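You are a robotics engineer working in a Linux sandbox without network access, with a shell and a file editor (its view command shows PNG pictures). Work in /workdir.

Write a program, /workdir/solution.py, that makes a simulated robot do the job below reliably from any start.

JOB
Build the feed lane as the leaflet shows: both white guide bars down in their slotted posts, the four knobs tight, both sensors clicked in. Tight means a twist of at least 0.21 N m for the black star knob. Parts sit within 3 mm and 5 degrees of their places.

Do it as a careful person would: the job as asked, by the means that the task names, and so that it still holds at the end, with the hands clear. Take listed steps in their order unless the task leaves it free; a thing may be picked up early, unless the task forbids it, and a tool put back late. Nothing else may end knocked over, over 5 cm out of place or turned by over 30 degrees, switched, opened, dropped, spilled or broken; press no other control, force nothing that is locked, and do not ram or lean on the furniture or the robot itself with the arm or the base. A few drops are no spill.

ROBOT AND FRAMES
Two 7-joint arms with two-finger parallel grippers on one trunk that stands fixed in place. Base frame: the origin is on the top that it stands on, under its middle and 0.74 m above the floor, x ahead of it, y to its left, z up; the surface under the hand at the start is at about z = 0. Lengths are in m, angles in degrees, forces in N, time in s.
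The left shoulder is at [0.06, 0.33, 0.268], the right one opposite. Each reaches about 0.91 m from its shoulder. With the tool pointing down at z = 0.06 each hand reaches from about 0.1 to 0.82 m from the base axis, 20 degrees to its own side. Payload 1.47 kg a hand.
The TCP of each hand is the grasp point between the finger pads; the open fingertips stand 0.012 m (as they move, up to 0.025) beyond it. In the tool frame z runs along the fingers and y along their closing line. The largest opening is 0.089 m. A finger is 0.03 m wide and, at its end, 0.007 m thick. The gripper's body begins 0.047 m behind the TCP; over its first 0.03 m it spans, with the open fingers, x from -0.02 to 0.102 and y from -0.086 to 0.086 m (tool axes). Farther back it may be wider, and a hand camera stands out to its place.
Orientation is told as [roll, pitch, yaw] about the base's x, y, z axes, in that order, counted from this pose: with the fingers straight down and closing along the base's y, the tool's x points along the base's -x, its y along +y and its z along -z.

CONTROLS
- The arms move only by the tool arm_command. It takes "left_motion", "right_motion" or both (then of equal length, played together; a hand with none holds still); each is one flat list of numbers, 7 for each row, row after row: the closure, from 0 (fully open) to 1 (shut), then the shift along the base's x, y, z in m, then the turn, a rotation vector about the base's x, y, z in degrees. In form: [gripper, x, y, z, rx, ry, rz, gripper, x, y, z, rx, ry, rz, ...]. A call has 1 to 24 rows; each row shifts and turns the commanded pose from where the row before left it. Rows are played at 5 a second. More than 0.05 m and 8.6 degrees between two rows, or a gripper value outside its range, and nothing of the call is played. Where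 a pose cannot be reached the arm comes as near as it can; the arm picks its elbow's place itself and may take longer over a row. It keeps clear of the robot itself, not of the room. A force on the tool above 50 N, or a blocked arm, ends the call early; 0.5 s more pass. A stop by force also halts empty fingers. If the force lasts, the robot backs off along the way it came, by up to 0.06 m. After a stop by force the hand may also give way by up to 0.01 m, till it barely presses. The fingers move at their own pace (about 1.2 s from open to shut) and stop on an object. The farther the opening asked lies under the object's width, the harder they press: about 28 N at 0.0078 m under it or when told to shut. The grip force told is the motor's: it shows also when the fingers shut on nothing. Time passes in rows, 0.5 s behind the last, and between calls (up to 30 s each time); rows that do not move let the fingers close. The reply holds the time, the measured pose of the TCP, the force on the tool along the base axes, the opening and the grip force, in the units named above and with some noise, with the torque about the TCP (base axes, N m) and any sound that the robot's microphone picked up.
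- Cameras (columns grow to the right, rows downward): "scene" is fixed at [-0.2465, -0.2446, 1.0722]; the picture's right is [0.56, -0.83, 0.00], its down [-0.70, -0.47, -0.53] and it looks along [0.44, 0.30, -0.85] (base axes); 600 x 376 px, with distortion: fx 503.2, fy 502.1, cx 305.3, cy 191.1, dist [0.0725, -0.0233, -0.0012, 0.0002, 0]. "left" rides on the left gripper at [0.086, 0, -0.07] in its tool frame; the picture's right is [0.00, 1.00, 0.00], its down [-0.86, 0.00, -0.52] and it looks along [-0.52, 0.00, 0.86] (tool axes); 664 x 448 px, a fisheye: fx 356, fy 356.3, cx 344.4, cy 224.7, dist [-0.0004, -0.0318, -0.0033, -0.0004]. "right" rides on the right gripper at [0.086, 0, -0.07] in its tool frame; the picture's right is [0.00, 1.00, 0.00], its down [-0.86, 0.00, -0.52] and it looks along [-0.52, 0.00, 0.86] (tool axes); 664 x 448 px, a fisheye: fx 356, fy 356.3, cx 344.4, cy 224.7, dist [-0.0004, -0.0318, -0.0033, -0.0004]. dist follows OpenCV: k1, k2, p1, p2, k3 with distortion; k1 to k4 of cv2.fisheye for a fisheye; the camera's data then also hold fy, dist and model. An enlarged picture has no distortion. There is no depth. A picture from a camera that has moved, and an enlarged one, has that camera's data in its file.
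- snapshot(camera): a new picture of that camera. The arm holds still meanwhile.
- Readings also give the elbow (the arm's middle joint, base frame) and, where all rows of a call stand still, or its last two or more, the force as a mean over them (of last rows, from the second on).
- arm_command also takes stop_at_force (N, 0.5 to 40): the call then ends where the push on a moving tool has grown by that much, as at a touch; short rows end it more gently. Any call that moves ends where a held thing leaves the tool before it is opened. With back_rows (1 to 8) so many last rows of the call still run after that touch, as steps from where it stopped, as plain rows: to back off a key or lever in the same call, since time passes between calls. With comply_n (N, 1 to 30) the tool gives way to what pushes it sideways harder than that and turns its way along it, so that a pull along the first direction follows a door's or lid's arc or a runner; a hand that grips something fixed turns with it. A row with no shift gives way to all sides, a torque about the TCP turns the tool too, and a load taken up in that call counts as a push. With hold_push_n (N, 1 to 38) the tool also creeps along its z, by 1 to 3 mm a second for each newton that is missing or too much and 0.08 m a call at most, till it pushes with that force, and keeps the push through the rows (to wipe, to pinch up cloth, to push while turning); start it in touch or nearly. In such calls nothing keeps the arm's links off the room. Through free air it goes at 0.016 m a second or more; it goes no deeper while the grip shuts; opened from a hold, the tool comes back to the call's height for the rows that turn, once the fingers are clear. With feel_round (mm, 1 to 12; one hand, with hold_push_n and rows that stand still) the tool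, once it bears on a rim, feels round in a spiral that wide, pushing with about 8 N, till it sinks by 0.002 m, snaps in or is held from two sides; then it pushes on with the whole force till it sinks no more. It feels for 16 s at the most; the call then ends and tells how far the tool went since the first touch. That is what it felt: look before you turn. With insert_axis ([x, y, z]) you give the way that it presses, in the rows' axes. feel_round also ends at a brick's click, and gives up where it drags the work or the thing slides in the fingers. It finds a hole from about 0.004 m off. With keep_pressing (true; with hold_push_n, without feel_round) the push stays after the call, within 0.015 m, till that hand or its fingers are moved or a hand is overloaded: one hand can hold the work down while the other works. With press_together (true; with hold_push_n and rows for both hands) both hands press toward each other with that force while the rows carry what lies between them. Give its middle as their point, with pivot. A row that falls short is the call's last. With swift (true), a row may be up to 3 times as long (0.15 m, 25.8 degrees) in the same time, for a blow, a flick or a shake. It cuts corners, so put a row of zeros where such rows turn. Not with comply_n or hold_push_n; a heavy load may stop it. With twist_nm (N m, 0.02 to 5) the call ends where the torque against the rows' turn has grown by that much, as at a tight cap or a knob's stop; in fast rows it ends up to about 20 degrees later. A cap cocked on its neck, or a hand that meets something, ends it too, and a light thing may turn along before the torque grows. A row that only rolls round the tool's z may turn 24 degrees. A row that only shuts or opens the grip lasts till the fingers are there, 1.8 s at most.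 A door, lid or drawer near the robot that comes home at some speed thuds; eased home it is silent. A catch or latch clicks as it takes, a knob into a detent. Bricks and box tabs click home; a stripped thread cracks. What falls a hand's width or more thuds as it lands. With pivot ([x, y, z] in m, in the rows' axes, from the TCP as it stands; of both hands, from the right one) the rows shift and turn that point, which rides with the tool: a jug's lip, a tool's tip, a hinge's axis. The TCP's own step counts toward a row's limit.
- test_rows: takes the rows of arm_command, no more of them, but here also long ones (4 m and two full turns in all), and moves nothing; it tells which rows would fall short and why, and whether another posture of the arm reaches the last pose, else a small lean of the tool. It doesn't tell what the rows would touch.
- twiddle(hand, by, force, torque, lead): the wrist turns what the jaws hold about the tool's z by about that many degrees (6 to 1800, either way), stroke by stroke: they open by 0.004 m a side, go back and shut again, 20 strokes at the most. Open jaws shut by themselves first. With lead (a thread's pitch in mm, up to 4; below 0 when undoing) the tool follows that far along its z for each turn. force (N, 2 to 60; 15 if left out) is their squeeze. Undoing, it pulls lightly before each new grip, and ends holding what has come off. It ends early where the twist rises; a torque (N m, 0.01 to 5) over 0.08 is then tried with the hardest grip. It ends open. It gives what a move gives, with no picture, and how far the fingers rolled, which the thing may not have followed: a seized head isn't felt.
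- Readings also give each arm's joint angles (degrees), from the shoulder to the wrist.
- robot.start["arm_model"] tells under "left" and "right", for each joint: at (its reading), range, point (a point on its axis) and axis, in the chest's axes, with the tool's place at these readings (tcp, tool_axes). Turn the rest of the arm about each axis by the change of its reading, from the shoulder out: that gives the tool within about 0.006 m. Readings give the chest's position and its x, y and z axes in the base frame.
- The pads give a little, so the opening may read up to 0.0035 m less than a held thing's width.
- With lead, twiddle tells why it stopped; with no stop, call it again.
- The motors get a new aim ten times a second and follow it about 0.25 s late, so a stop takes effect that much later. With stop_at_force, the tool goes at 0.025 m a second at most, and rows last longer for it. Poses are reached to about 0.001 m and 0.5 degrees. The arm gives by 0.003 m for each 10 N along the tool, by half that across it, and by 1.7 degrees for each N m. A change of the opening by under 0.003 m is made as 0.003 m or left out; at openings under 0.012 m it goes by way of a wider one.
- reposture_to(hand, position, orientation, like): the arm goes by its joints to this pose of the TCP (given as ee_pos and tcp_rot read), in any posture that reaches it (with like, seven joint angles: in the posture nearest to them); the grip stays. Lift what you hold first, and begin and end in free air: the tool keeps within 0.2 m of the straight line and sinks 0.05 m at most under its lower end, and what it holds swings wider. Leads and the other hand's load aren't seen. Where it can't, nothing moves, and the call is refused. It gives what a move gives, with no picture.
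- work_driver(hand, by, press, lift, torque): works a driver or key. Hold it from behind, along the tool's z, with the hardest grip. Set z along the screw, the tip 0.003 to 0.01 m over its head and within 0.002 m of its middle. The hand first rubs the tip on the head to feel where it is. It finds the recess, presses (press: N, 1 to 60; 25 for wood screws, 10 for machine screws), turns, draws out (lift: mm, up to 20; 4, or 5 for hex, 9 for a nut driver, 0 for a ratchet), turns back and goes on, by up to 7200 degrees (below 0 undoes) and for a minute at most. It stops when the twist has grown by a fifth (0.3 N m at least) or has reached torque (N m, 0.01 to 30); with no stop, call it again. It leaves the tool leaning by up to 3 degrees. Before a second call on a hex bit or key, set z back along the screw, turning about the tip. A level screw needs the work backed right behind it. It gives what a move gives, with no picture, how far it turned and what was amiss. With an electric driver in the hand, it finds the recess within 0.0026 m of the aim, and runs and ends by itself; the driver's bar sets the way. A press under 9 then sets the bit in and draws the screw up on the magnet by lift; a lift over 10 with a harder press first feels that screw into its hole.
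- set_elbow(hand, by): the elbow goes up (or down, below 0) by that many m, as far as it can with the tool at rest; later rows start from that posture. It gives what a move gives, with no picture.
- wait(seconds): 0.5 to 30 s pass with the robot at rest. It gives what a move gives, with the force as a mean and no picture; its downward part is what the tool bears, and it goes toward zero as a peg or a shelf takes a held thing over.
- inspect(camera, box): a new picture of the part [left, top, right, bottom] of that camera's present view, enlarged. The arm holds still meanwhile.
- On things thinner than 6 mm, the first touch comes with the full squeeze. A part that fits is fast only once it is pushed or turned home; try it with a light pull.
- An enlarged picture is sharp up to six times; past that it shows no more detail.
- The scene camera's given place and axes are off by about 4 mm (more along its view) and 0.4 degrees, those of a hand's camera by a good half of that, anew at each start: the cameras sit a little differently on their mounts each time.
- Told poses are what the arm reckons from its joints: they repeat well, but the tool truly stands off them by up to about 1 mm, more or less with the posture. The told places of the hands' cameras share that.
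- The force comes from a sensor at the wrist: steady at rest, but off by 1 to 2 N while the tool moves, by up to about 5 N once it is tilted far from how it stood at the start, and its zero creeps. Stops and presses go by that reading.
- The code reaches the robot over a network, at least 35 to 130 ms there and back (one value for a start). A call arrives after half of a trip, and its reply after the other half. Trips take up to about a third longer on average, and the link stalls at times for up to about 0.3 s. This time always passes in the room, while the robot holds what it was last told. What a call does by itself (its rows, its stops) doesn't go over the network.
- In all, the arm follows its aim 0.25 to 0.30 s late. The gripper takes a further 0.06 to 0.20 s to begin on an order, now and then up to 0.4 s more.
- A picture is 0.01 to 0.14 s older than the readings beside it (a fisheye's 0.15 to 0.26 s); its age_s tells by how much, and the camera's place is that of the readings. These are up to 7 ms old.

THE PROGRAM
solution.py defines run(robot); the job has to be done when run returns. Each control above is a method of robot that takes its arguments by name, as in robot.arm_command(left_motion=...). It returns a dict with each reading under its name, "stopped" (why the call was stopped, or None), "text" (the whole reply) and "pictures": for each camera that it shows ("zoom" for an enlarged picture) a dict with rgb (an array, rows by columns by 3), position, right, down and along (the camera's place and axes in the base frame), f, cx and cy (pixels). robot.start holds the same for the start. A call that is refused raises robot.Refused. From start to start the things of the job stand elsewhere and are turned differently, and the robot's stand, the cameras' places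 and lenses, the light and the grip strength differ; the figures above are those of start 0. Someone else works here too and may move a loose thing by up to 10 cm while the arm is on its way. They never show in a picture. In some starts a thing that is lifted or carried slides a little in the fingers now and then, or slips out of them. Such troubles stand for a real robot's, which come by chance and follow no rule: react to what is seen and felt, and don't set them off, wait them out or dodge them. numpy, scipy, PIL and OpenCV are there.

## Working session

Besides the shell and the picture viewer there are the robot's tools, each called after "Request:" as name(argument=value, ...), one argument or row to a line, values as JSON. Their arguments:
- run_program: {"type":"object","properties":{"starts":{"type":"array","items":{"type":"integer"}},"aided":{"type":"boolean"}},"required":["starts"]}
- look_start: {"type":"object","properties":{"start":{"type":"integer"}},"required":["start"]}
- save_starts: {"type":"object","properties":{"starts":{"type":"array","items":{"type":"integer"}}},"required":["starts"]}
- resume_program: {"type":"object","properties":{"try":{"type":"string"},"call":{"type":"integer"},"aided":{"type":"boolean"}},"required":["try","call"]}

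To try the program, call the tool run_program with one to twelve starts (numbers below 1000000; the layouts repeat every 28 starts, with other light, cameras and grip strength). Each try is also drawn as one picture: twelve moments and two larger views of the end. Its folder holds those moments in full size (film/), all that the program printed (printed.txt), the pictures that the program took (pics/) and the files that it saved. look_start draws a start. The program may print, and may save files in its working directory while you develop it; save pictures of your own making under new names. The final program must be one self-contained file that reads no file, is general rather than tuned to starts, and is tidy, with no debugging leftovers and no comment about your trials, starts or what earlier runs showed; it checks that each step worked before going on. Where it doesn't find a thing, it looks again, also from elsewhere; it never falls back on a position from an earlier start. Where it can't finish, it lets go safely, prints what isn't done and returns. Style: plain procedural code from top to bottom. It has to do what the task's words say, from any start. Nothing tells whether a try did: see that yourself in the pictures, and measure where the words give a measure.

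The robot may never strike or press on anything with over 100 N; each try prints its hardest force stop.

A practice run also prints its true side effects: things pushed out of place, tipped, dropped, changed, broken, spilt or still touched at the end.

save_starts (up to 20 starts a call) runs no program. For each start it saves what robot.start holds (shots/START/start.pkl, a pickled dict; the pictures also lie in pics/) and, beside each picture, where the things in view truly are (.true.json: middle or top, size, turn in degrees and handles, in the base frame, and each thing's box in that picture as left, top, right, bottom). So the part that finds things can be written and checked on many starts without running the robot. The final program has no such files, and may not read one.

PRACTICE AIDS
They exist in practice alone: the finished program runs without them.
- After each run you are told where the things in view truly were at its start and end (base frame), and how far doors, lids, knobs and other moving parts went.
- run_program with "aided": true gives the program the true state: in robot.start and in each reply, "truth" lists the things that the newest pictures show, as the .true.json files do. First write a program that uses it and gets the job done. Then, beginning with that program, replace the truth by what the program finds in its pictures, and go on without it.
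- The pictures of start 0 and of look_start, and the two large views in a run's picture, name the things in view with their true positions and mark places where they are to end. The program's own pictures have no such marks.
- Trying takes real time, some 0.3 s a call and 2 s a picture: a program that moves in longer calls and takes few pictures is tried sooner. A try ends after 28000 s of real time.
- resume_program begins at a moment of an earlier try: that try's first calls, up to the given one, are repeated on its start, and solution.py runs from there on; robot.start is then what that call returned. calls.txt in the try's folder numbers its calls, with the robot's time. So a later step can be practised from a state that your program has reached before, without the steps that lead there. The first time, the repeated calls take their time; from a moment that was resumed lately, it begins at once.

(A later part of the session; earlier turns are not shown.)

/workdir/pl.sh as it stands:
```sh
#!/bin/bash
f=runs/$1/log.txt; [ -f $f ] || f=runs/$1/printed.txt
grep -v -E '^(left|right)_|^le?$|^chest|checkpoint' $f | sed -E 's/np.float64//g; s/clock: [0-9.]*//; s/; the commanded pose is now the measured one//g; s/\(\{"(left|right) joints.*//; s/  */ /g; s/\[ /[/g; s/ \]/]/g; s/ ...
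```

Request:
run_program(
  starts=[97,64,84,65,42,72,52,50,48,54,33,46],
)

```text
start 97: the program ran to its end; ended at 334 s after 223 calls; force stops 0; side effects: none; picture: runs/030_start97/film.png
truly, at the start (base frame, m): green slide strip middle [0.395, -0.112, 0.008], turned -96.0 degrees; white guide bar middle [0.314, 0.081, 0.05], turned -4.0 degrees; blue bridge middle [0.077, 0.129, 0.006], turned 128.0 degrees; green slide strip middle [0.457, -0.159, 0.008], turned 87.0 degrees; white guide bar middle [0.28, -0.395, 0.05], turned 3.0 degrees; blue bridge middle [0.438, -0.555, 0.006], turned 7.0 degrees; slotted post middle [0.276, 0.276, 0.052], turned 118.0 degrees; slotted post middle [0.172, -0.015, 0.052], turned 12.0 degrees; slotted post middle [0.246, -0.481, 0.052], turned 53.0 degrees; slotted post middle [0.169, -0.149, 0.052], turned -104.0 degrees; red stop block middle [0.537, 0.151, 0.028], turned 119.0 degrees; orange sensor middle [0.17, -0.319, 0.013], turned 136.0 degrees; orange sensor middle [0.369, -0.554, 0.013], turned 82.0 degrees; black star knob middle [0.479, 0.23, 0.012], turned 33.0 degrees; black star knob middle [0.218, 0.197, 0.012], turned 107.0 degrees; black star knob middle [0.349, -0.452, 0.012], turned 44.0 degrees
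truly, at the end (base frame, m): green slide strip middle [0.265, -0.15, 0.019], turned -90.0 degrees; white guide bar middle [0.314, 0.081, 0.05], turned -4.0 degrees; blue bridge middle [0.077, 0.129, 0.006], turned 128.0 degrees; green slide strip middle [0.305, -0.15, 0.019], turned 90.0 degrees; white guide bar middle [0.28, -0.395, 0.05], turned 3.0 degrees; blue bridge middle [0.438, -0.555, 0.006], turned 7.0 degrees; slotted post middle [0.276, 0.276, 0.052], turned 118.0 degrees; slotted post middle [0.172, -0.015, 0.052], turned 12.0 degrees; slotted post middle [0.246, -0.481, 0.052], turned 53.0 degrees; slotted post middle [0.169, -0.149, 0.052], turned -104.0 degrees; red stop block middle [0.285, -0.315, 0.039], turned 90.0 degrees; orange sensor middle [0.17, -0.324, 0.027], turned 29.0 degrees; orange sensor middle [0.369, -0.554, 0.013], turned 82.0 degrees; black star knob middle [0.479, 0.23, 0.012], turned 33.0 degrees; black star knob middle [0.218, 0.197, 0.012], turned 107.0 degrees; black star knob middle [0.349, -0.452, 0.012], turned 44.0 degrees
9 said; 223 calls; 182:Trouble: there is no room round the sensor. | 198:Trouble: the arm fell short of its aim. | 201:Trouble: the arm fell short of its aim. | 204:Trouble: the arm fell short of its aim. | 207:Trouble: the arm fell short of its aim. | 210:Trouble: the arm fell short of its aim. | 213:Trouble: the arm ['223:Not fitted: 4 of 4 posts, 2 of 2 bars, 2 of 2 bridges, 4 of 4 knobs, 2 of 2 sensors.']

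start 64: the program ran to its end; ended at 1806 s after 787 calls; force stops 0; side effects: none; picture: runs/030_start64/film.png
truly, at the start (base frame, m): green slide strip middle [0.398, -0.175, 0.008], turned -94.0 degrees; white guide bar middle [0.367, 0.048, 0.05], turned -4.0 degrees; blue bridge middle [0.365, 0.333, 0.006], turned -74.0 degrees; green slide strip middle [0.459, -0.205, 0.008], turned -85.0 degrees; white guide bar middle [0.36, -0.45, 0.05], turned 3.0 degrees; blue bridge middle [0.519, -0.527, 0.006], turned -83.0 degrees; slotted post middle [0.371, 0.171, 0.052], turned 142.0 degrees; slotted post middle [0.227, 0.136, 0.052], turned 15.0 degrees; slotted post middle [0.312, -0.623, 0.052], turned 18.0 degrees; slotted post middle [0.644, -0.527, 0.052], turned -23.0 degrees; red stop block middle [0.535, 0.244, 0.028], turned 13.0 degrees; orange sensor middle [0.293, -0.519, 0.013], turned -15.0 degrees; orange sensor middle [0.416, -0.72, 0.013], turned -3.0 degrees; black star knob middle [0.532, 0.111, 0.012], turned -149.0 degrees; black star knob middle [0.144, -0.001, 0.012], turned 27.0 degrees; black star knob middle [0.192, -0.662, 0.012], turned -139.0 degrees
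truly, at the end (base frame, m): green slide strip middle [0.306, -0.199, 0.019], turned -90.0 degrees; white guide bar middle [0.337, -0.2, 0.066], turned -90.0 degrees; blue bridge middle [0.285, -0.035, 0.122], turned -90.0 degrees; green slide strip middle [0.265, -0.199, 0.019], turned -90.0 degrees; white guide bar middle [0.234, -0.2, 0.066], turned 90.0 degrees; blue bridge middle [0.286, -0.366, 0.122], turned -90.0 degrees; slotted post middle [0.337, -0.041, 0.063], turned 91.0 degrees; slotted post middle [0.233, -0.041, 0.063], turned 90.0 degrees; slotted post middle [0.234, -0.359, 0.063], turned -90.0 degrees; slotted post middle [0.337, -0.359, 0.063], turned -90.0 degrees; red stop block middle [0.285, -0.365, 0.039], turned -90.0 degrees; orange sensor middle [0.285, -0.035, 0.131], turned 180.0 degrees; orange sensor middle [0.286, -0.366, 0.131], turned 90.0 degrees; black star knob middle [0.337, -0.034, 0.14], turned -165.0 degrees; black star knob middle [0.233, -0.034, 0.14], turned 2.0 degrees; black star knob middle [0.233, -0.366, 0.14], turned -159.0 degrees
1 said; 787 calls;  ['787:The feed lane is built.']

start 84: the program ran to its end; ended at 2063 s after 913 calls; force stops 0; side effects: none; picture: runs/030_start84/film.png
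truly, at the start (base frame, m): green slide strip middle [0.367, 0.18, 0.008], turned -90.0 degrees; white guide bar middle [0.233, 0.433, 0.05], turned 2.0 degrees; blue bridge middle [0.428, 0.612, 0.006], turned 104.0 degrees; green slide strip middle [0.417, 0.207, 0.008], turned -85.0 degrees; white guide bar middle [0.269, -0.054, 0.05], turned -8.0 degrees; blue bridge middle [0.494, -0.204, 0.006], turned 174.0 degrees; slotted post middle [0.112, 0.492, 0.052], turned -124.0 degrees; slotted post middle [0.395, 0.532, 0.052], turned -27.0 degrees; slotted post middle [0.264, -0.287, 0.052], turned -108.0 degrees; slotted post middle [0.123, 0.104, 0.052], turned -118.0 degrees; red stop block middle [0.293, 0.515, 0.028], turned 156.0 degrees; orange sensor middle [0.098, -0.124, 0.013], turned -19.0 degrees; orange sensor middle [0.37, -0.177, 0.013], turned -68.0 degrees; black star knob middle [0.015, 0.475, 0.012], turned 2.0 degrees; black star knob middle [0.216, 0.593, 0.012], turned -120.0 degrees; black star knob middle [0.093, 0.027, 0.012], turned 155.0 degrees
truly, at the end (base frame, m): green slide strip middle [0.215, 0.2, 0.019], turned -90.0 degrees; white guide bar middle [0.286, 0.201, 0.066], turned -90.0 degrees; blue bridge middle [0.236, 0.366, 0.122], turned 90.0 degrees; green slide strip middle [0.255, 0.2, 0.019], turned -90.0 degrees; white guide bar middle [0.183, 0.2, 0.066], turned 90.0 degrees; blue bridge middle [0.235, 0.034, 0.122], turned 90.0 degrees; slotted post middle [0.183, 0.359, 0.063], turned 91.0 degrees; slotted post middle [0.286, 0.359, 0.063], turned 90.0 degrees; slotted post middle [0.183, 0.042, 0.063], turned -90.0 degrees; slotted post middle [0.287, 0.042, 0.063], turned -89.0 degrees; red stop block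 middle [0.235, 0.035, 0.039], turned 90.0 degrees; orange sensor middle [0.236, 0.366, 0.131], turned 100.0 degrees; orange sensor middle [0.235, 0.034, 0.131], turned 0.0 degrees; black star knob middle [0.183, 0.366, 0.14], turned 157.0 degrees; black star knob middle [0.287, 0.366, 0.14], turned -149.0 degrees; black star knob middle [0.183, 0.034, 0.14], turned -26.0 degrees
2 said; 913 calls; 213:Trouble: the block does not sit right. ['913:The feed lane is built.']

start 65: the program ran to its end; ended at 982 s after 663 calls; force stops 0; side effects: none; picture: runs/030_start65/film.png
truly, at the start (base frame, m): green slide strip middle [0.408, 0.03, 0.008], turned -84.0 degrees; white guide bar middle [0.375, 0.293, 0.05], turned 0.0 degrees; blue bridge middle [0.107, 0.462, 0.006], turned -110.0 degrees; green slide strip middle [0.463, 0.052, 0.008], turned -88.0 degrees; white guide bar middle [0.437, -0.218, 0.05], turned -1.0 degrees; blue bridge middle [0.283, -0.422, 0.006], turned -152.0 degrees; slotted post middle [0.516, 0.537, 0.052], turned 2.0 degrees; slotted post middle [0.283, 0.511, 0.052], turned 2.0 degrees; slotted post middle [0.391, -0.306, 0.052], turned -32.0 degrees; slotted post middle [0.516, -0.36, 0.052], turned -41.0 degrees; red stop block middle [0.161, 0.283, 0.028], turned 160.0 degrees; orange sensor middle [0.05, -0.232, 0.013], turned 166.0 degrees; orange sensor middle [0.281, -0.3, 0.013], turned -130.0 degrees; black star knob middle [0.441, 0.43, 0.012], turned -150.0 degrees; black star knob middle [0.252, 0.35, 0.012], turned 164.0 degrees; black star knob middle [0.052, -0.158, 0.012], turned 123.0 degrees
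truly, at the end (base frame, m): green slide strip middle [0.265, 0.049, 0.019], turned -90.0 degrees; white guide bar middle [0.375, 0.293, 0.05], turned 0.0 degrees; blue bridge middle [0.107, 0.462, 0.006], turned -110.0 degrees; green slide strip middle [0.305, 0.05, 0.019], turned -90.0 degrees; white guide bar middle [0.437, -0.218, 0.05], turned -1.0 degrees; blue bridge middle [0.283, -0.422, 0.006], turned -152.0 degrees; slotted post middle [0.337, 0.209, 0.063], turned 90.0 degrees; slotted post middle [0.233, 0.209, 0.063], turned 90.0 degrees; slotted post middle [0.337, -0.109, 0.063], turned -90.0 degrees; slotted post middle [0.233, -0.109, 0.063], turned -90.0 degrees; red stop block middle [0.285, -0.115, 0.039], turned 90.0 degrees; orange sensor middle [0.05, -0.232, 0.013], turned 166.0 degrees; orange sensor middle [0.281, -0.3, 0.013], turned -130.0 degrees; black star knob middle [0.441, 0.43, 0.012], turned -150.0 degrees; black star knob middle [0.252, 0.35, 0.012], turned 164.0 degrees; black star knob middle [0.052, -0.158, 0.012], turned 123.0 degrees
6 said; 663 calls; 277:Trouble: stopped in row 5 (left hand): the held thing left the too | 348:Trouble: stopped (left hand): the held thing left the tool; the co | 384:Trouble: the post does not sit right. | 401:Trouble: stopped in row 5 (right hand): the held thing left the to | 658:Stopped: no further post is to be ['663:Not fitted: 1 of 4 posts, 2 of 2 bars, 2 of 2 bridges, 4 of 4 knobs, 2 of 2 sensors.']

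start 42: the program ran to its end; ended at 1987 s after 897 calls; force stops 0; side effects: none; picture: runs/030_start42/film.png
truly, at the start (base frame, m): green slide strip middle [0.39, -0.24, 0.008], turned -87.0 degrees; white guide bar middle [0.292, 0.007, 0.05], turned -1.0 degrees; blue bridge middle [0.471, 0.144, 0.006], turned 11.0 degrees; green slide strip middle [0.454, -0.259, 0.008], turned -84.0 degrees; white guide bar middle [0.341, -0.51, 0.05], turned 0.0 degrees; blue bridge middle [0.182, -0.726, 0.006], turned -109.0 degrees; slotted post middle [0.149, -0.193, 0.052], turned 26.0 degrees; slotted post middle [0.073, -0.176, 0.052], turned -71.0 degrees; slotted post middle [0.111, -0.49, 0.052], turned -156.0 degrees; slotted post middle [0.376, -0.595, 0.052], turned -131.0 degrees; red stop block middle [0.174, -0.26, 0.028], turned -49.0 degrees; orange sensor middle [0.546, -0.536, 0.013], turned 46.0 degrees; orange sensor middle [0.349, -0.467, 0.013], turned -12.0 degrees; black star knob middle [0.406, -0.06, 0.012], turned -42.0 degrees; black star knob middle [0.103, 0.009, 0.012], turned -178.0 degrees; black star knob middle [0.436, -0.679, 0.012], turned 17.0 degrees
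truly, at the end (base frame, m): green slide strip middle [0.304, -0.249, 0.019], turned -90.0 degrees; white guide bar middle [0.337, -0.251, 0.066], turned -90.0 degrees; blue bridge middle [0.286, -0.084, 0.122], turned 90.0 degrees; green slide strip middle [0.265, -0.249, 0.019], turned -90.0 degrees; white guide bar middle [0.233, -0.25, 0.066], turned 90.0 degrees; blue bridge middle [0.286, -0.416, 0.122], turned -90.0 degrees; slotted post middle [0.233, -0.091, 0.063], turned 91.0 degrees; slotted post middle [0.337, -0.091, 0.063], turned 90.0 degrees; slotted post middle [0.337, -0.409, 0.063], turned -89.0 degrees; slotted post middle [0.234, -0.409, 0.063], turned -90.0 degrees; red stop block middle [0.285, -0.415, 0.039], turned -90.0 degrees; orange sensor middle [0.286, -0.416, 0.131], turned -78.0 degrees; orange sensor middle [0.286, -0.084, 0.131], turned -172.0 degrees; black star knob middle [0.233, -0.084, 0.14], turned -64.0 degrees; black star knob middle [0.337, -0.084, 0.14], turned 141.0 degrees; black star knob middle [0.337, -0.416, 0.14], turned -11.0 degrees
4 said; 897 calls; 132:Trouble: there is no room round the strip. | 440:Trouble: the fingers met something on the way to the bridge. | 758:Trouble: there is no room round the sensor. ['897:The feed lane is built.']

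start 72: the program ran to its end; ended at 2134 s after 953 calls; force stops 0; side effects: none; picture: runs/030_start72/film.png
truly, at the start (base frame, m): green slide strip middle [0.383, 0.146, 0.008], turned -87.0 degrees; white guide bar middle [0.316, 0.426, 0.05], turned 7.0 degrees; blue bridge middle [0.574, 0.472, 0.006], turned 147.0 degrees; green slide strip middle [0.45, 0.226, 0.008], turned -91.0 degrees; white guide bar middle [0.35, -0.105, 0.05], turned 0.0 degrees; blue bridge middle [0.309, -0.219, 0.006], turned -143.0 degrees; slotted post middle [0.152, 0.577, 0.052], turned -23.0 degrees; slotted post middle [0.171, 0.255, 0.052], turned -130.0 degrees; slotted post middle [0.132, 0.11, 0.052], turned 74.0 degrees; slotted post middle [0.113, 0.02, 0.052], turned 139.0 degrees; red stop block middle [0.267, 0.54, 0.028], turned 148.0 degrees; orange sensor middle [0.163, -0.043, 0.013], turned 17.0 degrees; orange sensor middle [0.556, -0.162, 0.013], turned 159.0 degrees; black star knob middle [0.046, 0.422, 0.012], turned 155.0 degrees; black star knob middle [0.263, 0.605, 0.012], turned -137.0 degrees; black star knob middle [0.507, -0.246, 0.012], turned -53.0 degrees
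truly, at the end (base frame, m): green slide strip middle [0.305, 0.15, 0.019], turned -90.0 degrees; white guide bar middle [0.234, 0.149, 0.066], turned 90.0 degrees; blue bridge middle [0.285, 0.316, 0.122], turned 90.0 degrees; green slide strip middle [0.265, 0.149, 0.019], turned -90.0 degrees; white guide bar middle [0.338, 0.149, 0.066], turned 90.0 degrees; blue bridge middle [0.286, -0.016, 0.122], turned -90.0 degrees; slotted post middle [0.233, 0.309, 0.063], turned 91.0 degrees; slotted post middle [0.337, 0.309, 0.063], turned 91.0 degrees; slotted post middle [0.234, -0.009, 0.063], turned -90.0 degrees; slotted post middle [0.337, -0.009, 0.063], turned -91.0 degrees; red stop block middle [0.285, -0.015, 0.039], turned 90.0 degrees; orange sensor middle [0.285, 0.316, 0.131], turned -81.0 degrees; orange sensor middle [0.286, -0.016, 0.131], turned 90.0 degrees; black star knob middle [0.337, 0.316, 0.14], turned 129.0 degrees; black star knob middle [0.233, 0.316, 0.14], turned -164.0 degrees; black star knob middle [0.337, -0.016, 0.14], turned -89.0 degrees
4 said; 953 calls; 177:Trouble: there is no room round the strip. | 314:Trouble: stopped in row 4 (right hand): the held thing left the to | 803:Trouble: the knob does not sit right. ['953:The feed lane is built.']

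start 52: the program ran to its end; ended at 1801 s after 778 calls; force stops 0; side effects: none; picture: runs/030_start52/film.png
truly, at the start (base frame, m): green slide strip middle [0.389, -0.056, 0.008], turned -84.0 degrees; white guide bar middle [0.274, 0.213, 0.05], turned -6.0 degrees; blue bridge middle [0.496, 0.308, 0.006], turned 100.0 degrees; green slide strip middle [0.469, -0.059, 0.008], turned -93.0 degrees; white guide bar middle [0.377, -0.315, 0.05], turned 0.0 degrees; blue bridge middle [0.315, -0.395, 0.006], turned -103.0 degrees; slotted post middle [0.118, 0.118, 0.052], turned 18.0 degrees; slotted post middle [0.275, 0.353, 0.052], turned 112.0 degrees; slotted post middle [0.065, -0.155, 0.052], turned 75.0 degrees; slotted post middle [0.177, -0.175, 0.052], turned -159.0 degrees; red stop block middle [0.41, 0.153, 0.028], turned -87.0 degrees; orange sensor middle [0.267, -0.56, 0.013], turned 34.0 degrees; orange sensor middle [0.378, -0.236, 0.027], turned -28.0 degrees; black star knob middle [0.429, 0.414, 0.012], turned -101.0 degrees; black star knob middle [0.357, 0.36, 0.012], turned -63.0 degrees; black star knob middle [0.169, -0.476, 0.012], turned -97.0 degrees
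truly, at the end (base frame, m): green slide strip middle [0.265, -0.05, 0.019], turned -90.0 degrees; white guide bar middle [0.234, -0.051, 0.066], turned -90.0 degrees; blue bridge middle [0.285, 0.115, 0.122], turned 90.0 degrees; green slide strip middle [0.305, -0.051, 0.019], turned -90.0 degrees; white guide bar middle [0.337, -0.049, 0.066], turned 90.0 degrees; blue bridge middle [0.286, -0.216, 0.122], turned -90.0 degrees; slotted post middle [0.337, 0.109, 0.063], turned 91.0 degrees; slotted post middle [0.233, 0.109, 0.063], turned 91.0 degrees; slotted post middle [0.233, -0.209, 0.063], turned -91.0 degrees; slotted post middle [0.337, -0.209, 0.063], turned -90.0 degrees; red stop block middle [0.286, -0.215, 0.039], turned 90.0 degrees; orange sensor middle [0.286, -0.216, 0.131], turned -90.0 degrees; orange sensor middle [0.285, 0.115, 0.131], turned -28.0 degrees; black star knob middle [0.233, 0.116, 0.14], turned -138.0 degrees; black star knob middle [0.337, 0.116, 0.14], turned -87.0 degrees; black star knob middle [0.233, -0.216, 0.14], turned -130.0 degrees
2 said; 778 calls; 142:Trouble: the fingers met something on the way to the strip. ['778:The feed lane is built.']

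start 50: the program ran to its end; ended at 1762 s after 768 calls; force stops 0; side effects: none; picture: runs/030_start50/film.png
truly, at the start (base frame, m): green slide strip middle [0.398, 0.195, 0.008], turned -82.0 degrees; white guide bar middle [0.381, 0.409, 0.05], turned 0.0 degrees; blue bridge middle [0.622, 0.472, 0.006], turned 126.0 degrees; green slide strip middle [0.47, 0.184, 0.008], turned 80.0 degrees; white guide bar middle [0.42, -0.107, 0.05], turned 2.0 degrees; blue bridge middle [0.138, -0.199, 0.006], turned 136.0 degrees; slotted post middle [0.3, 0.588, 0.052], turned -145.0 degrees; slotted post middle [0.093, 0.21, 0.052], turned -171.0 degrees; slotted post middle [0.378, -0.291, 0.052], turned 90.0 degrees; slotted post middle [0.072, -0.096, 0.052], turned 175.0 degrees; red stop block middle [0.461, 0.348, 0.028], turned -175.0 degrees; orange sensor middle [0.274, -0.249, 0.013], turned 162.0 degrees; orange sensor middle [0.575, -0.29, 0.013], turned 48.0 degrees; black star knob middle [0.174, 0.527, 0.012], turned 45.0 degrees; black star knob middle [0.406, 0.357, 0.012], turned -159.0 degrees; black star knob middle [0.426, 0.022, 0.012], turned 96.0 degrees
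truly, at the end (base frame, m): green slide strip middle [0.265, 0.15, 0.019], turned -90.0 degrees; white guide bar middle [0.234, 0.148, 0.066], turned 90.0 degrees; blue bridge middle [0.286, 0.316, 0.122], turned 90.0 degrees; green slide strip middle [0.305, 0.149, 0.019], turned 90.0 degrees; white guide bar middle [0.337, 0.15, 0.066], turned 90.0 degrees; blue bridge middle [0.285, -0.015, 0.122], turned 90.0 degrees; slotted post middle [0.233, 0.309, 0.063], turned 91.0 degrees; slotted post middle [0.337, 0.309, 0.063], turned 90.0 degrees; slotted post middle [0.337, -0.009, 0.063], turned -89.0 degrees; slotted post middle [0.233, -0.009, 0.063], turned -91.0 degrees; red stop block middle [0.286, -0.015, 0.039], turned -90.0 degrees; orange sensor middle [0.286, 0.316, 0.131], turned -89.0 degrees; orange sensor middle [0.285, -0.015, 0.131], turned 173.0 degrees; black star knob middle [0.233, 0.316, 0.14], turned 24.0 degrees; black star knob middle [0.337, 0.316, 0.14], turned 167.0 degrees; black star knob middle [0.233, -0.016, 0.14], turned 60.0 degrees
1 said; 768 calls;  ['768:The feed lane is built.']

start 48: the program ran to its end; ended at 2111 s after 921 calls; force stops 0; side effects: none; picture: runs/030_start48/film.png
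truly, at the start (base frame, m): green slide strip middle [0.394, -0.022, 0.008], turned -88.0 degrees; white guide bar middle [0.394, 0.266, 0.05], turned 4.0 degrees; blue bridge middle [0.566, 0.391, 0.006], turned 100.0 degrees; green slide strip middle [0.462, 0.033, 0.008], turned -79.0 degrees; white guide bar middle [0.371, -0.243, 0.05], turned -1.0 degrees; blue bridge middle [0.44, -0.439, 0.006], turned -78.0 degrees; slotted post middle [0.44, 0.202, 0.052], turned -41.0 degrees; slotted post middle [0.331, 0.337, 0.052], turned -168.0 degrees; slotted post middle [0.417, -0.291, 0.052], turned 179.0 degrees; slotted post middle [0.176, -0.059, 0.052], turned -34.0 degrees; red stop block middle [0.177, 0.156, 0.028], turned -151.0 degrees; orange sensor middle [0.056, -0.121, 0.013], turned -83.0 degrees; orange sensor middle [0.146, -0.18, 0.013], turned -38.0 degrees; black star knob middle [0.289, 0.456, 0.012], turned 152.0 degrees; black star knob middle [0.201, 0.271, 0.012], turned 28.0 degrees; black star knob middle [0.294, -0.346, 0.012], turned -57.0 degrees
truly, at the end (base frame, m): green slide strip middle [0.306, -0.001, 0.019], turned -90.0 degrees; white guide bar middle [0.234, 0.001, 0.066], turned 90.0 degrees; blue bridge middle [0.285, 0.165, 0.122], turned 90.0 degrees; green slide strip middle [0.265, 0.0, 0.019], turned -90.0 degrees; white guide bar middle [0.337, 0.002, 0.066], turned 90.0 degrees; blue bridge middle [0.285, -0.165, 0.122], turned -90.0 degrees; slotted post middle [0.337, 0.16, 0.063], turned 90.0 degrees; slotted post middle [0.233, 0.159, 0.063], turned 90.0 degrees; slotted post middle [0.337, -0.159, 0.063], turned -90.0 degrees; slotted post middle [0.233, -0.159, 0.063], turned -91.0 degrees; red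 stop block middle [0.285, -0.165, 0.038], turned -90.0 degrees; orange sensor middle [0.285, -0.165, 0.132], turned 104.0 degrees; orange sensor middle [0.285, 0.165, 0.131], turned -167.0 degrees; black star knob middle [0.233, 0.166, 0.14], turned 120.0 degrees; black star knob middle [0.337, 0.166, 0.14], turned 2.0 degrees; black star knob middle [0.233, -0.166, 0.14], turned -87.0 degrees
6 said; 921 calls; 170:Trouble: the block does not sit right. | 203:Trouble: the block does not sit right. | 226:Trouble: the block is not on its seat. | 617:Trouble: stopped in row 6 (right hand): the held thing left the to | 859:Trouble: stopped in row 2 (right hand): the held thing left the to ['921:The feed lane is built.']

start 54: the program ran to its end; ended at 538 s after 352 calls; force stops 0; side effects: none; picture: runs/030_start54/film.png
truly, at the start (base frame, m): green slide strip middle [0.406, 0.047, 0.008], turned -92.0 degrees; white guide bar middle [0.344, 0.297, 0.05], turned -4.0 degrees; blue bridge middle [0.357, 0.484, 0.006], turned -149.0 degrees; green slide strip middle [0.457, 0.025, 0.008], turned -88.0 degrees; white guide bar middle [0.349, -0.188, 0.05], turned -3.0 degrees; blue bridge middle [0.543, -0.305, 0.006], turned 11.0 degrees; slotted post middle [0.097, 0.198, 0.052], turned 30.0 degrees; slotted post middle [0.337, 0.362, 0.052], turned 93.0 degrees; slotted post middle [0.081, -0.203, 0.052], turned 96.0 degrees; slotted post middle [0.218, -0.475, 0.052], turned -65.0 degrees; red stop block middle [0.442, 0.21, 0.028], turned -56.0 degrees; orange sensor middle [0.096, -0.135, 0.013], turned 161.0 degrees; orange sensor middle [0.181, -0.016, 0.013], turned -74.0 degrees; black star knob middle [0.468, 0.371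, 0.012], turned 176.0 degrees; black star knob middle [0.59, 0.418, 0.012], turned 22.0 degrees; black star knob middle [0.43, -0.259, 0.012], turned 149.0 degrees
truly, at the end (base frame, m): green slide strip middle [0.265, 0.05, 0.019], turned -90.0 degrees; white guide bar middle [0.344, 0.297, 0.05], turned -4.0 degrees; blue bridge middle [0.357, 0.484, 0.006], turned -149.0 degrees; green slide strip middle [0.305, 0.05, 0.019], turned -90.0 degrees; white guide bar middle [0.349, -0.188, 0.05], turned -3.0 degrees; blue bridge middle [0.543, -0.305, 0.006], turned 11.0 degrees; slotted post middle [0.337, 0.209, 0.063], turned 90.0 degrees; slotted post middle [0.339, 0.361, 0.052], turned 94.0 degrees; slotted post middle [0.233, -0.109, 0.063], turned -90.0 degrees; slotted post middle [0.337, -0.109, 0.063], turned -90.0 degrees; red stop block middle [0.285, -0.115, 0.039], turned -90.0 degrees; orange sensor middle [0.096, -0.135, 0.013], turned 161.0 degrees; orange sensor middle [0.181, -0.016, 0.013], turned -74.0 degrees; black star knob middle [0.468, 0.371, 0.012], turned 176.0 degrees; black star knob middle [0.59, 0.418, 0.012], turned 22.0 degrees; black star knob middle [0.43, -0.259, 0.012], turned 149.0 degrees
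4 said; 352 calls; 293:Trouble: stopped in row 11 (left hand): the held thing left the to | 331:Trouble: stopped in row 7 (left hand): the held thing left the too | 347:Stopped: no further post is to be seen. ['352:Not fitted: 1 of 4 posts, 2 of 2 bars, 2 of 2 bridges, 4 of 4 knobs, 2 of 2 sensors.']

start 33: the program ran to its end; ended at 1905 s after 876 calls; force stops 0; side effects: none; picture: runs/030_start33/film.png
truly, at the start (base frame, m): green slide strip middle [0.412, -0.151, 0.008], turned -92.0 degrees; white guide bar middle [0.38, 0.104, 0.05], turned 0.0 degrees; blue bridge middle [0.283, 0.361, 0.006], turned 116.0 degrees; green slide strip middle [0.467, -0.138, 0.008], turned -83.0 degrees; white guide bar middle [0.376, -0.411, 0.05], turned -1.0 degrees; blue bridge middle [0.377, -0.548, 0.006], turned 39.0 degrees; slotted post middle [0.247, 0.182, 0.052], turned -25.0 degrees; slotted post middle [0.419, 0.034, 0.052], turned -176.0 degrees; slotted post middle [0.005, -0.22, 0.052], turned -36.0 degrees; slotted post middle [0.448, -0.689, 0.052], turned -112.0 degrees; red stop block middle [0.121, -0.113, 0.028], turned -106.0 degrees; orange sensor middle [0.227, -0.479, 0.013], turned -66.0 degrees; orange sensor middle [0.38, -0.306, 0.027], turned 46.0 degrees; black star knob middle [0.391, 0.221, 0.012], turned 109.0 degrees; black star knob middle [0.468, 0.257, 0.012], turned -96.0 degrees; black star knob middle [0.155, -0.223, 0.012], turned -147.0 degrees
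truly, at the end (base frame, m): green slide strip middle [0.265, -0.15, 0.019], turned -90.0 degrees; white guide bar middle [0.338, -0.149, 0.066], turned 90.0 degrees; blue bridge middle [0.286, 0.016, 0.122], turned 90.0 degrees; green slide strip middle [0.305, -0.151, 0.019], turned -90.0 degrees; white guide bar middle [0.234, -0.149, 0.066], turned 90.0 degrees; blue bridge middle [0.286, -0.316, 0.122], turned 90.0 degrees; slotted post middle [0.337, 0.009, 0.063], turned 90.0 degrees; slotted post middle [0.233, 0.009, 0.063], turned 91.0 degrees; slotted post middle [0.337, -0.309, 0.063], turned -90.0 degrees; slotted post middle [0.233, -0.309, 0.063], turned -91.0 degrees; red stop block middle [0.286, -0.315, 0.039], turned -90.0 degrees; orange sensor middle [0.286, -0.316, 0.131], turned 90.0 degrees; orange sensor middle [0.286, 0.016, 0.131], turned -12.0 degrees; black star knob middle [0.233, 0.016, 0.14], turned 84.0 degrees; black star knob middle [0.337, 0.016, 0.14], turned -131.0 degrees; black star knob middle [0.337, -0.316, 0.14], turned -175.0 degrees
3 said; 876 calls; 241:Trouble: stopped in row 11 (right hand): the held thing left the t | 471:Trouble: stopped in row 9 (right hand): the held thing left the to ['876:The feed lane is built.']

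start 46: the program ran to its end; ended at 1149 s after 698 calls; force stops 0; side effects: none; picture: runs/030_start46/film.png
truly, at the start (base frame, m): green slide strip middle [0.126, -0.146, 0.008], turned 114.0 degrees; white guide bar middle [0.355, -0.004, 0.05], turned 3.0 degrees; blue bridge middle [0.451, 0.067, 0.006], turned -95.0 degrees; green slide strip middle [0.418, -0.258, 0.008], turned -96.0 degrees; white guide bar middle [0.35, -0.505, 0.05], turned 0.0 degrees; blue bridge middle [0.634, -0.579, 0.006], turned 135.0 degrees; slotted post middle [0.419, 0.142, 0.052], turned 3.0 degrees; slotted post middle [0.214, 0.106, 0.052], turned -24.0 degrees; slotted post middle [0.251, -0.565, 0.052], turned 161.0 degrees; slotted post middle [0.068, -0.523, 0.052], turned -53.0 degrees; red stop block middle [0.414, -0.092, 0.028], turned 14.0 degrees; orange sensor middle [0.201, -0.635, 0.013], turned -105.0 degrees; orange sensor middle [0.401, -0.559, 0.013], turned 35.0 degrees; black star knob middle [0.034, -0.089, 0.012], turned 7.0 degrees; black star knob middle [0.34, 0.095, 0.012], turned -153.0 degrees; black star knob middle [0.434, -0.691, 0.012], turned 36.0 degrees
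truly, at the end (base frame, m): green slide strip middle [0.305, -0.249, 0.019], turned -90.0 degrees; white guide bar middle [0.233, -0.249, 0.066], turned 90.0 degrees; blue bridge middle [0.451, 0.067, 0.006], turned -95.0 degrees; green slide strip middle [0.266, -0.249, 0.019], turned -90.0 degrees; white guide bar middle [0.349, -0.446, 0.07], turned 37.0 degrees; blue bridge middle [0.634, -0.579, 0.006], turned 135.0 degrees; slotted post middle [0.337, -0.091, 0.068], turned 95.0 degrees; slotted post middle [0.233, -0.091, 0.063], turned 90.0 degrees; slotted post middle [0.233, -0.408, 0.063], turned -90.0 degrees; slotted post middle [0.337, -0.408, 0.063], turned -90.0 degrees; red stop block middle [0.285, -0.415, 0.038], turned 90.0 degrees; orange sensor middle [0.445, -0.084, 0.027], turned -92.0 degrees; orange sensor middle [0.104, -0.117, 0.013], turned 13.0 degrees; black star knob middle [0.034, -0.089, 0.012], turned 7.0 degrees; black star knob middle [0.34, 0.095, 0.012], turned -153.0 degrees; black star knob middle [0.434, -0.691, 0.012], turned 36.0 degrees
19 said; 698 calls; 174:Trouble: stopped in row 10 (right hand): the held thing left the t | 198:Trouble: stopped (right hand): the held thing left the tool; the c | 306:Trouble: the block does not sit right. | 405:Trouble: stopped in row 4 (right hand): the held thing left the to | 501:Trouble: stopped (right hand): t ['698:Not fitted: 1 of 2 bars, 2 of 2 bridges, 4 of 4 knobs, 2 of 2 sensors.']
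```

```bash
cd /workdir; ./pl.sh 030_start54 | awk -F'[][ ]' '$2>=280' | grep -vE "checkpoint" | cut -c1-230; echo ======; ./pl.sh 030_start97 | awk -F'[][ ]' '$2>=170 && $2<=202' | grep -vE "checkpoint" | cut -c1-230
```

```text
[281 445s] base [-1.494 -.019 .001] [-.081 .048 .222] .606 [.122 .069 .295]
[281 445s] seat post [.136 -.388 -.774] [-.058 .052 .088] .576 [.198 .049 .247]
[281 445s] plan post left [.338 .361 .052] 3 .02 2.72
[285 451s] locate post [-.25 -.241 -.471] [-.033 -.084 -.608] .599 [.786 .535] [.365 .159 .694]
[287 453s] locate post [-.619 -.212 .068] [-.13 -.003 -.336] .416 [.674 .277] [.14 .06 .253]
[291 460s] grip 34.0 [.082 -.558 -1.098] [-.8 -.23 -.21]
[293 461s] <arm_command stopped: stopped in row 11 (left hand): the held thing left the tool>
[293 461s] <heard thud >
[293 464s] SHORT [-5.8 -40 -.8 141.4 -.4 78.6 -93.5] [-.352 .046 -.087] [-.3 -.6 -.3] {'heard': 'thud', 'topped in row 11 (left hand)': 'the held thing left the tool'}
[293 464s] Trouble: stopped in row 11 (left hand): the held thing left the tool.
[298 470s] new post [.339 .36 .052] .725 .641
[314 487s] new post [.339 .359 .052] .714 .587
[318 491s] sure post [.338 .36 .052] [-.001 .001 1.] .717 .627
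[318 491s] plan post left [.338 .36 .052] 3 .058 2.72
[323 502s] locate post [-1.107 -.952 -.221] [-.07 .027 -.032] .589 [.7 .624] [.366 .184 .734]
[325 503s] locate post [.636 .983 .426] [-.182 -.046 -.175] .678 [.793 .64] [.102 .046 .213]
[329 510s] grip 34.0 [-.184 .012 .104] [-.69 -.31 .11]
[331 512s] <arm_command stopped: stopped in row 7 (left hand): the held thing left the tool>
[331 513s] SHORT [-8.8 -38.7 2 152.2 1.6 66.2 85.6] [.7 -.61 -71.95] [-.2 -.6 -.2] {'stopped in row 7 (left hand)': 'the held thing left the tool'}
[331 513s] Trouble: stopped in row 7 (left hand): the held thing left the tool.
[339 521s] new post [.338 .361 .052] .683 .667
[343 524s] new post [.337 .373 .052] .766 .38
[347 528s] Stopped: no further post is to be seen.
[352 538s] Not fitted: 1 of 4 posts, 2 of 2 bars, 2 of 2 bridges, 4 of 4 knobs, 2 of 2 sensors.
[352 538s] end 694 s real 61 s cpu
======
[172 227s] base [-.074 -.183 .583] [.031 .038 .059] .63 [.105 .047 .316]
[172 227s] seat block [.084 .369 .623] [.074 .142 .093] .645 [.233 .068 .413]
[172 227s] ahead sensor [.171 -.318 .013]
[172 227s] relay sensor left [.171 -.318 .013] [.445 -.194 .013] .0 22.27 6.75
[180 258s] locate sensor [.258 -.168 -.057] [-.767 .666 -.101] .345 [.263 .571] [.717 .518 .98]
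[182 260s] locate sensor [1.332 .181 .841] [-3.74 3.26 .5] .587 [.538 .685] [.203 .112 .275]
[182 260s] Trouble: there is no room round the sensor.
[186 266s] ahead sensor [.171 -.319 .014]
[186 266s] relay sensor left [.171 -.319 .014] [.445 -.194 .013] .0 22.27 7.07
[190 288s] locate sensor [-.129 .027 -.03] [-2.67 2.44 1.13] .461 [.366 .698] [.509 .501 .971]
[192 290s] locate sensor [.09 .113 -.894] [2.49 -2.25 -.94] .586 [.534 .675] [.207 .109 .255]
[196 298s] grip 25.9 [.941 -.831 .165] [-.69 -.02 1.4]
[198 301s] SHORT [61.8 28.9 18.5 99.6 7.3 34.8 74.4] [4.05 -.25 -74.2] [-.2 .3 .4] {'oached as far as the arm can': 'row 7 (row 7: the arm would meet the other arm; short
[198 301s] Trouble: the arm fell short of its aim.
[201 304s] SHORT [61.9 28.9 18.5 99.7 7.3 34.8 74.4] [0 0 -75.63] [0 0 .3] {'oached as far as the arm can': 'row 1 (row 1: the arm would meet the other arm; short by .009
[201 304s] Trouble: the arm fell short of its aim.
```

```bash
cd /workdir && ./pl.sh 030_start65 | awk -F'[][ ]' '$2>=335' | grep -vE "checkpoint|base" | cut -c1-230 | head -70; echo ======; ./pl.sh 030_start46 | awk -F'[][ ]' '$2>=390' | grep -vE "checkpoint|base" | cut -c1-200 | head -120
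```

```text
[339 523s] locate post [.131 -.68 -.747] [-.002 .041 .173] .738 [.834 .729] [.342 .173 .719]
[341 525s] locate post [.967 .656 -.119] [.003 -.187 -.09] .572 [.725 .488] [.107 .051 .228]
[345 532s] grip 33.9 [-.137 -.485 -.11] [.31 .45 .46]
[348 536s] <reposture_to stopped: stopped (left hand): the held thing left the tool>
[348 536s] <heard thud >
[348 539s] Trouble: stopped (left hand): the held thing left the tool.
[353 544s] new post [.488 .388 .052] .734 .743
[357 546s] sure post [.488 .387 .052] [.001 -.001 1.] .734 .729
[357 546s] plan post left [.488 .387 .052] 2 .087 .0
[362 555s] locate post [.33 .347 .105] [.031 -.03 .099] .546 [.656 .524] [.367 .16 .695]
[364 557s] locate post [-1.337 -.127 .014] [-.033 .039 .097] .458 [.643 .351] [.138 .059 .251]
[368 564s] grip 33.9 [-.338 -.007 -.736] [.31 -.78 .37]
[375 572s] in hand [.215 .306 -.442] [.364 .033 -.133] [.381 .382] [.576 .257 .73]
[379 581s] slipped over the seat
[384 585s] seat post [.28 -.02 4.67] [-.16 .09 1.66] .389 [.059 .194 .472]
[384 585s] Trouble: the post does not sit right.
[386 588s] plan post right [.337 .209 .068] 2 .189 .0
[393 598s] locate post [-1.15 -.408 -.682] [1.074 .542 1.014] .635 [.841 .601] [.667 .191 .792]
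[395 600s] locate post [1.433 -.268 .504] [-1.81 -.26 .28] .377 [.609 .27] [.184 .055 .272]
[399 607s] grip 33.9 [-.357 .664 .504] [-.4 .07 .16]
[401 609s] <arm_command stopped: stopped in row 5 (right hand): the held thing left the tool>
[401 610s] SHORT [63.6 29.3 -1 81.9 .7 69.6 149.8] [.83 -2.66 -91.69] [-.3 -.1 -.2] {'topped in row 5 (right hand)': 'the held thing left the tool'}
[401 610s] Trouble: stopped in row 5 (right hand): the held thing left the tool.
[658 975s] Stopped: no further post is to be seen.
[663 982s] Not fitted: 1 of 4 posts, 2 of 2 bars, 2 of 2 bridges, 4 of 4 knobs, 2 of 2 sensors.
[663 982s] end 1181 s real 126 s cpu
======
[392 627s] seat post [.282 .735 .336] [.497 -.043 .061] .575 [.054 .218 .281]
[392 627s] plan post right [.213 .108 .053] 3 .005 .0
[397 635s] locate post [-1.283 .611 .215] [.016 .045 .327] .63 [.65 .696] [.359 .173 .711]
[399 637s] locate post [.704 .453 -.828] [.004 -.176 .155] .56 [.745 .468] [.106 .05 .219]
[403 644s] grip 33.9 [-.161 .316 -.116] [-.13 .06 .08]
[405 645s] <arm_command stopped: stopped in row 4 (right hand): the held thing left the tool>
[405 647s] SHORT [64.5 1.3 6.3 123 -.3 55.4 94.7] [-.11 .43 -103.27] [.4 .6 -.4] {'topped in row 4 (right hand)': 'the held thing left the tool'}
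[405 647s] Trouble: stopped in row 4 (right hand): the held thing left the tool.
[417 664s] new post [.212 .106 .052] .738 .725
[421 667s] sure post [.211 .106 .052] [0 -.002 1.] .743 .676
[421 667s] plan post right [.211 .106 .052] 3 .101 .0
[428 683s] locate post [.282 1.272 -.029] [-.002 -.084 -.044] .449 [.495 .429] [.375 .16 .7]
[430 685s] locate post [-.854 -.504 .27] [-.053 .029 -.017] .428 [.592 .325] [.137 .059 .241]
[434 692s] grip 33.9 [.347 .41 -.435] [-.18 -.23 -.02]
[442 703s] in hand [-.406 .06 -.816] [.166 -.177 .07] [.381 .381] [.503 .306 .614]
[446 716s] sank 5.76 [.3 .3 -2.9]
[447 717s] pressed 5 [-.37 -1.05 2.27] 
[447 717s] at [.44 .21 5.76]
[448 723s] pressed 10 {'feel_round': 4} stopped in row 2 (right hand): it sank and bears again, or is held fro [.03 -.36 5.27] {'l went since the first touch': [-.0012, -
[448 723s] at [-.76 -.89 5.46]
[452 729s] in hand [-.34 -.15 5.21] [-.23 .795 .051] [.209 .389] [.578 .279 .717]
[456 741s] sank .179 [.2 .6 -2.9]
[457 742s] pressed 5 [-1.72 -1.73 2.58] 
[457 742s] at [.328 .693 .179]
[462 747s] seat post [-.05 .54 -1.97] [-.582 -.217 .295] .423 [.058 .212 .392]
[462 747s] plan post left [.418 .142 .052] 2 .054 .0
[466 752s] locate post [-.593 -.523 -.769] [.048 .03 .36] .687 [.816 .675] [.354 .175 .73]
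[468 754s] locate post [.339 .509 -.078] [.145 .009 -.058] .632 [.713 .602] [.105 .048 .218]
[472 761s] grip 33.9 [-.465 -.028 -.301] [-.21 -1.5 .17]
[480 771s] in hand [-.027 -.005 -.742] [-.497 .543 -.134] [.56 .563] [.627 .556 .581]
[483 778s] slipped over the seat
[486 779s] seat post [-.67 -1.24 2.3] [.37 .15 2.31] .473 [.054 .172 .478]
[486 779s] plan bar right [.349 -.504 .049] 1 15.01 1.69
[491 797s] locate bar [.497 -.06 .407] [.151 .005 -.161] .644 [.279 .825] [.46 .2 .774]
[493 801s] locate bar [-.009 -.811 .878] [.027 .177 .092] .839 [.992 .918] [.1 .17 .213]
[497 808s] grip 22.1 [.302 .555 -.974] [.14 -.5 .31]
[501 814s] <reposture_to stopped: stopped (right hand): the held thing left the tool>
[501 814s] <heard thud >
[501 815s] Trouble: stopped (right hand): the held thing left the tool.
[518 833s] plan bar left [.354 -.001 .049] 1 .322 .0
[523 844s] locate bar [-.34 -2.08 -.57] [.004 .073 -.234] .79 [.679 .881] [.248 .195 .633]
[525 846s] locate bar [-.014 .147 .697] [-.015 .193 -.001] .811 [.982 .896] [.1 .171 .306]
[529 853s] grip 22.1 [.729 -.678 .714] [-.26 -1.64 .93]
[537 864s] in hand [-0 .085 .055] [.004 -.448 .143] [.788 .789] [1 .855 .855]
[539 868s] bar lever .01 [.01 .02 -.01] [0 -.6 -7.]
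[541 874s] sank -.139 [-.1 -1.8 -6.2] [-.02 -.03 -.01]
[546 879s] seat bar [-.04 .55 2.35] [.263 -.03 .195] .773 [.634 .914 .587]
[569 912s] new bar [.35 -.444 .065] .708 .783
[573 915s] sure bar [.352 -.442 .072] [-.121 -.086 .989] .813 .658
[573 915s] relay sensor right [.201 -.635 .013] [.445 -.084 .027] 1.0 35.06 1.73
[578 939s] locate sensor [-.559 .835 .117] [-.091 .025 -.377] .472 [.396 .695] [.58 .596 .99]
[580 942s] locate sensor [.367 1.045 .724] [.822 -.228 .453] .504 [.473 .707] [.089 .081 .572]
[584 949s] grip 20.8 [.59 -.391 .322] [-.1 .48 -.51]
[592 960s] in hand [.08 -.17 -.118] [.402 .157 -.574] [.494 .493] [.466 .678 .467]
[595 963s] in hand [.001 .168 -.145] [.17 -.1 -.246] [.548 .549] [.571 .613 .549]
[597 967s] set down [-.197 -.391 .808]
[600 972s] relay knob right [.328 -.599 .012] [.25 .036 .012] 1.0 .002 2.1
[605 990s] locate knob [1.178 .172 -.126] [-.009 -.002 .] .447 [.429 .473] [.357 .27 .946]
[607 992s] locate knob [-.405 -.742 1.415] [.013 -.026 .] .592 [.59 .609] [.143 .084 .254]
[611 999s] grip 30.4 [-.194 -.59 -.255] [.4 .57 .05]
[613 1000s] <arm_command stopped: stopped in row 11 (right hand): the held thing left the tool>
[613 1000s] <heard thud >
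[613 1003s] SHORT [-40.8 -16.6 -4.1 134.7 -1.3 61.8 -14.1] [-.621 .382 -.43] [.1 .5 -.6] {'heard': 'thud', 'opped in row 11 (right hand)': 'the held thing left the tool'}
[613 1003s] Trouble: stopped in row 11 (right hand): the held thing left the tool.
[618 1008s] new knob [.329 -.601 .012] .831 .359
[622 1010s] sure knob [.328 -.601 .012] [-0 -.001 1.] .842 .62
[622 1010s] relay knob right [.328 -.601 .012] [.25 .036 .012] 1.0 .037 2.11
[626 1029s] locate knob [-.469 .107 .069] [.011 .002 .] .382 [.378 .385] [.289 .37 .948]
[628 1031s] locate knob [.917 -.802 .592] [.05 -.015 -.] .61 [.615 .622] [.081 .138 .25]
[632 1038s] grip 32.0 [.109 .138 -.028] [.06 .33 -.09]
[641 1050s] in hand [.102 .033 .705] [.024 -.129 .] [.621 .621] [.646 .639 .662]
[644 1052s] in hand [-.073 -.137 .022] [.048 -.059 .] [.611 .611] [.636 .637 .642]
[646 1057s] set down [-.02 .219 .529]
[649 1062s] relay sensor right [.401 -.559 .013] [.13 -.159 .013] -.0 30.0 3.27
[654 1080s] locate sensor [-.038 -.608 .178] [-2.08 3.01 -.26] .416 [.437 .458] [.839 .432 .926]
[656 1082s] locate sensor [-.443 .479 .381] [.883 -1.263 .222] .4 [.332 .477] [.417 .052 .198]
[660 1089s] grip 25.9 [-.033 .82 .096] [.3 .36 -.56]
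[664 1096s] <reposture_to stopped: stopped (right hand): the held thing left the tool>
[664 1096s] <heard thud >
[664 1098s] Trouble: stopped (right hand): the held thing left the tool.
[669 1104s] new sensor [.101 -.122 .013] .834 .219
[673 1109s] sure sensor [.103 -.117 .013] [-.116 -.993 -.] 1.072 .325
[673 1109s] Trouble: no bar can be reached.
[675 1112s] Trouble: no bar can be reached.
[677 1115s] Trouble: no bar can be reached.
[679 1118s] Trouble: no bar can be reached.
[681 1121s] Trouble: no bar can be reached.
[683 1124s] Trouble: no bar can be reached.
[685 1127s] Trouble: no bar can be reached.
[687 1130s] Trouble: no bar can be reached.
[689 1133s] Trouble: no bar can be reached.
[691 1136s] Trouble: no bar can be reached.
[693 1139s] Stopped: not every bar could be fitted.
[698 1149s] Not fitted: 1 of 2 bars, 2 of 2 bridges, 4 of 4 knobs, 2 of 2 sensors.
[698 1149s] end 1391 s real 172 s cpu
```

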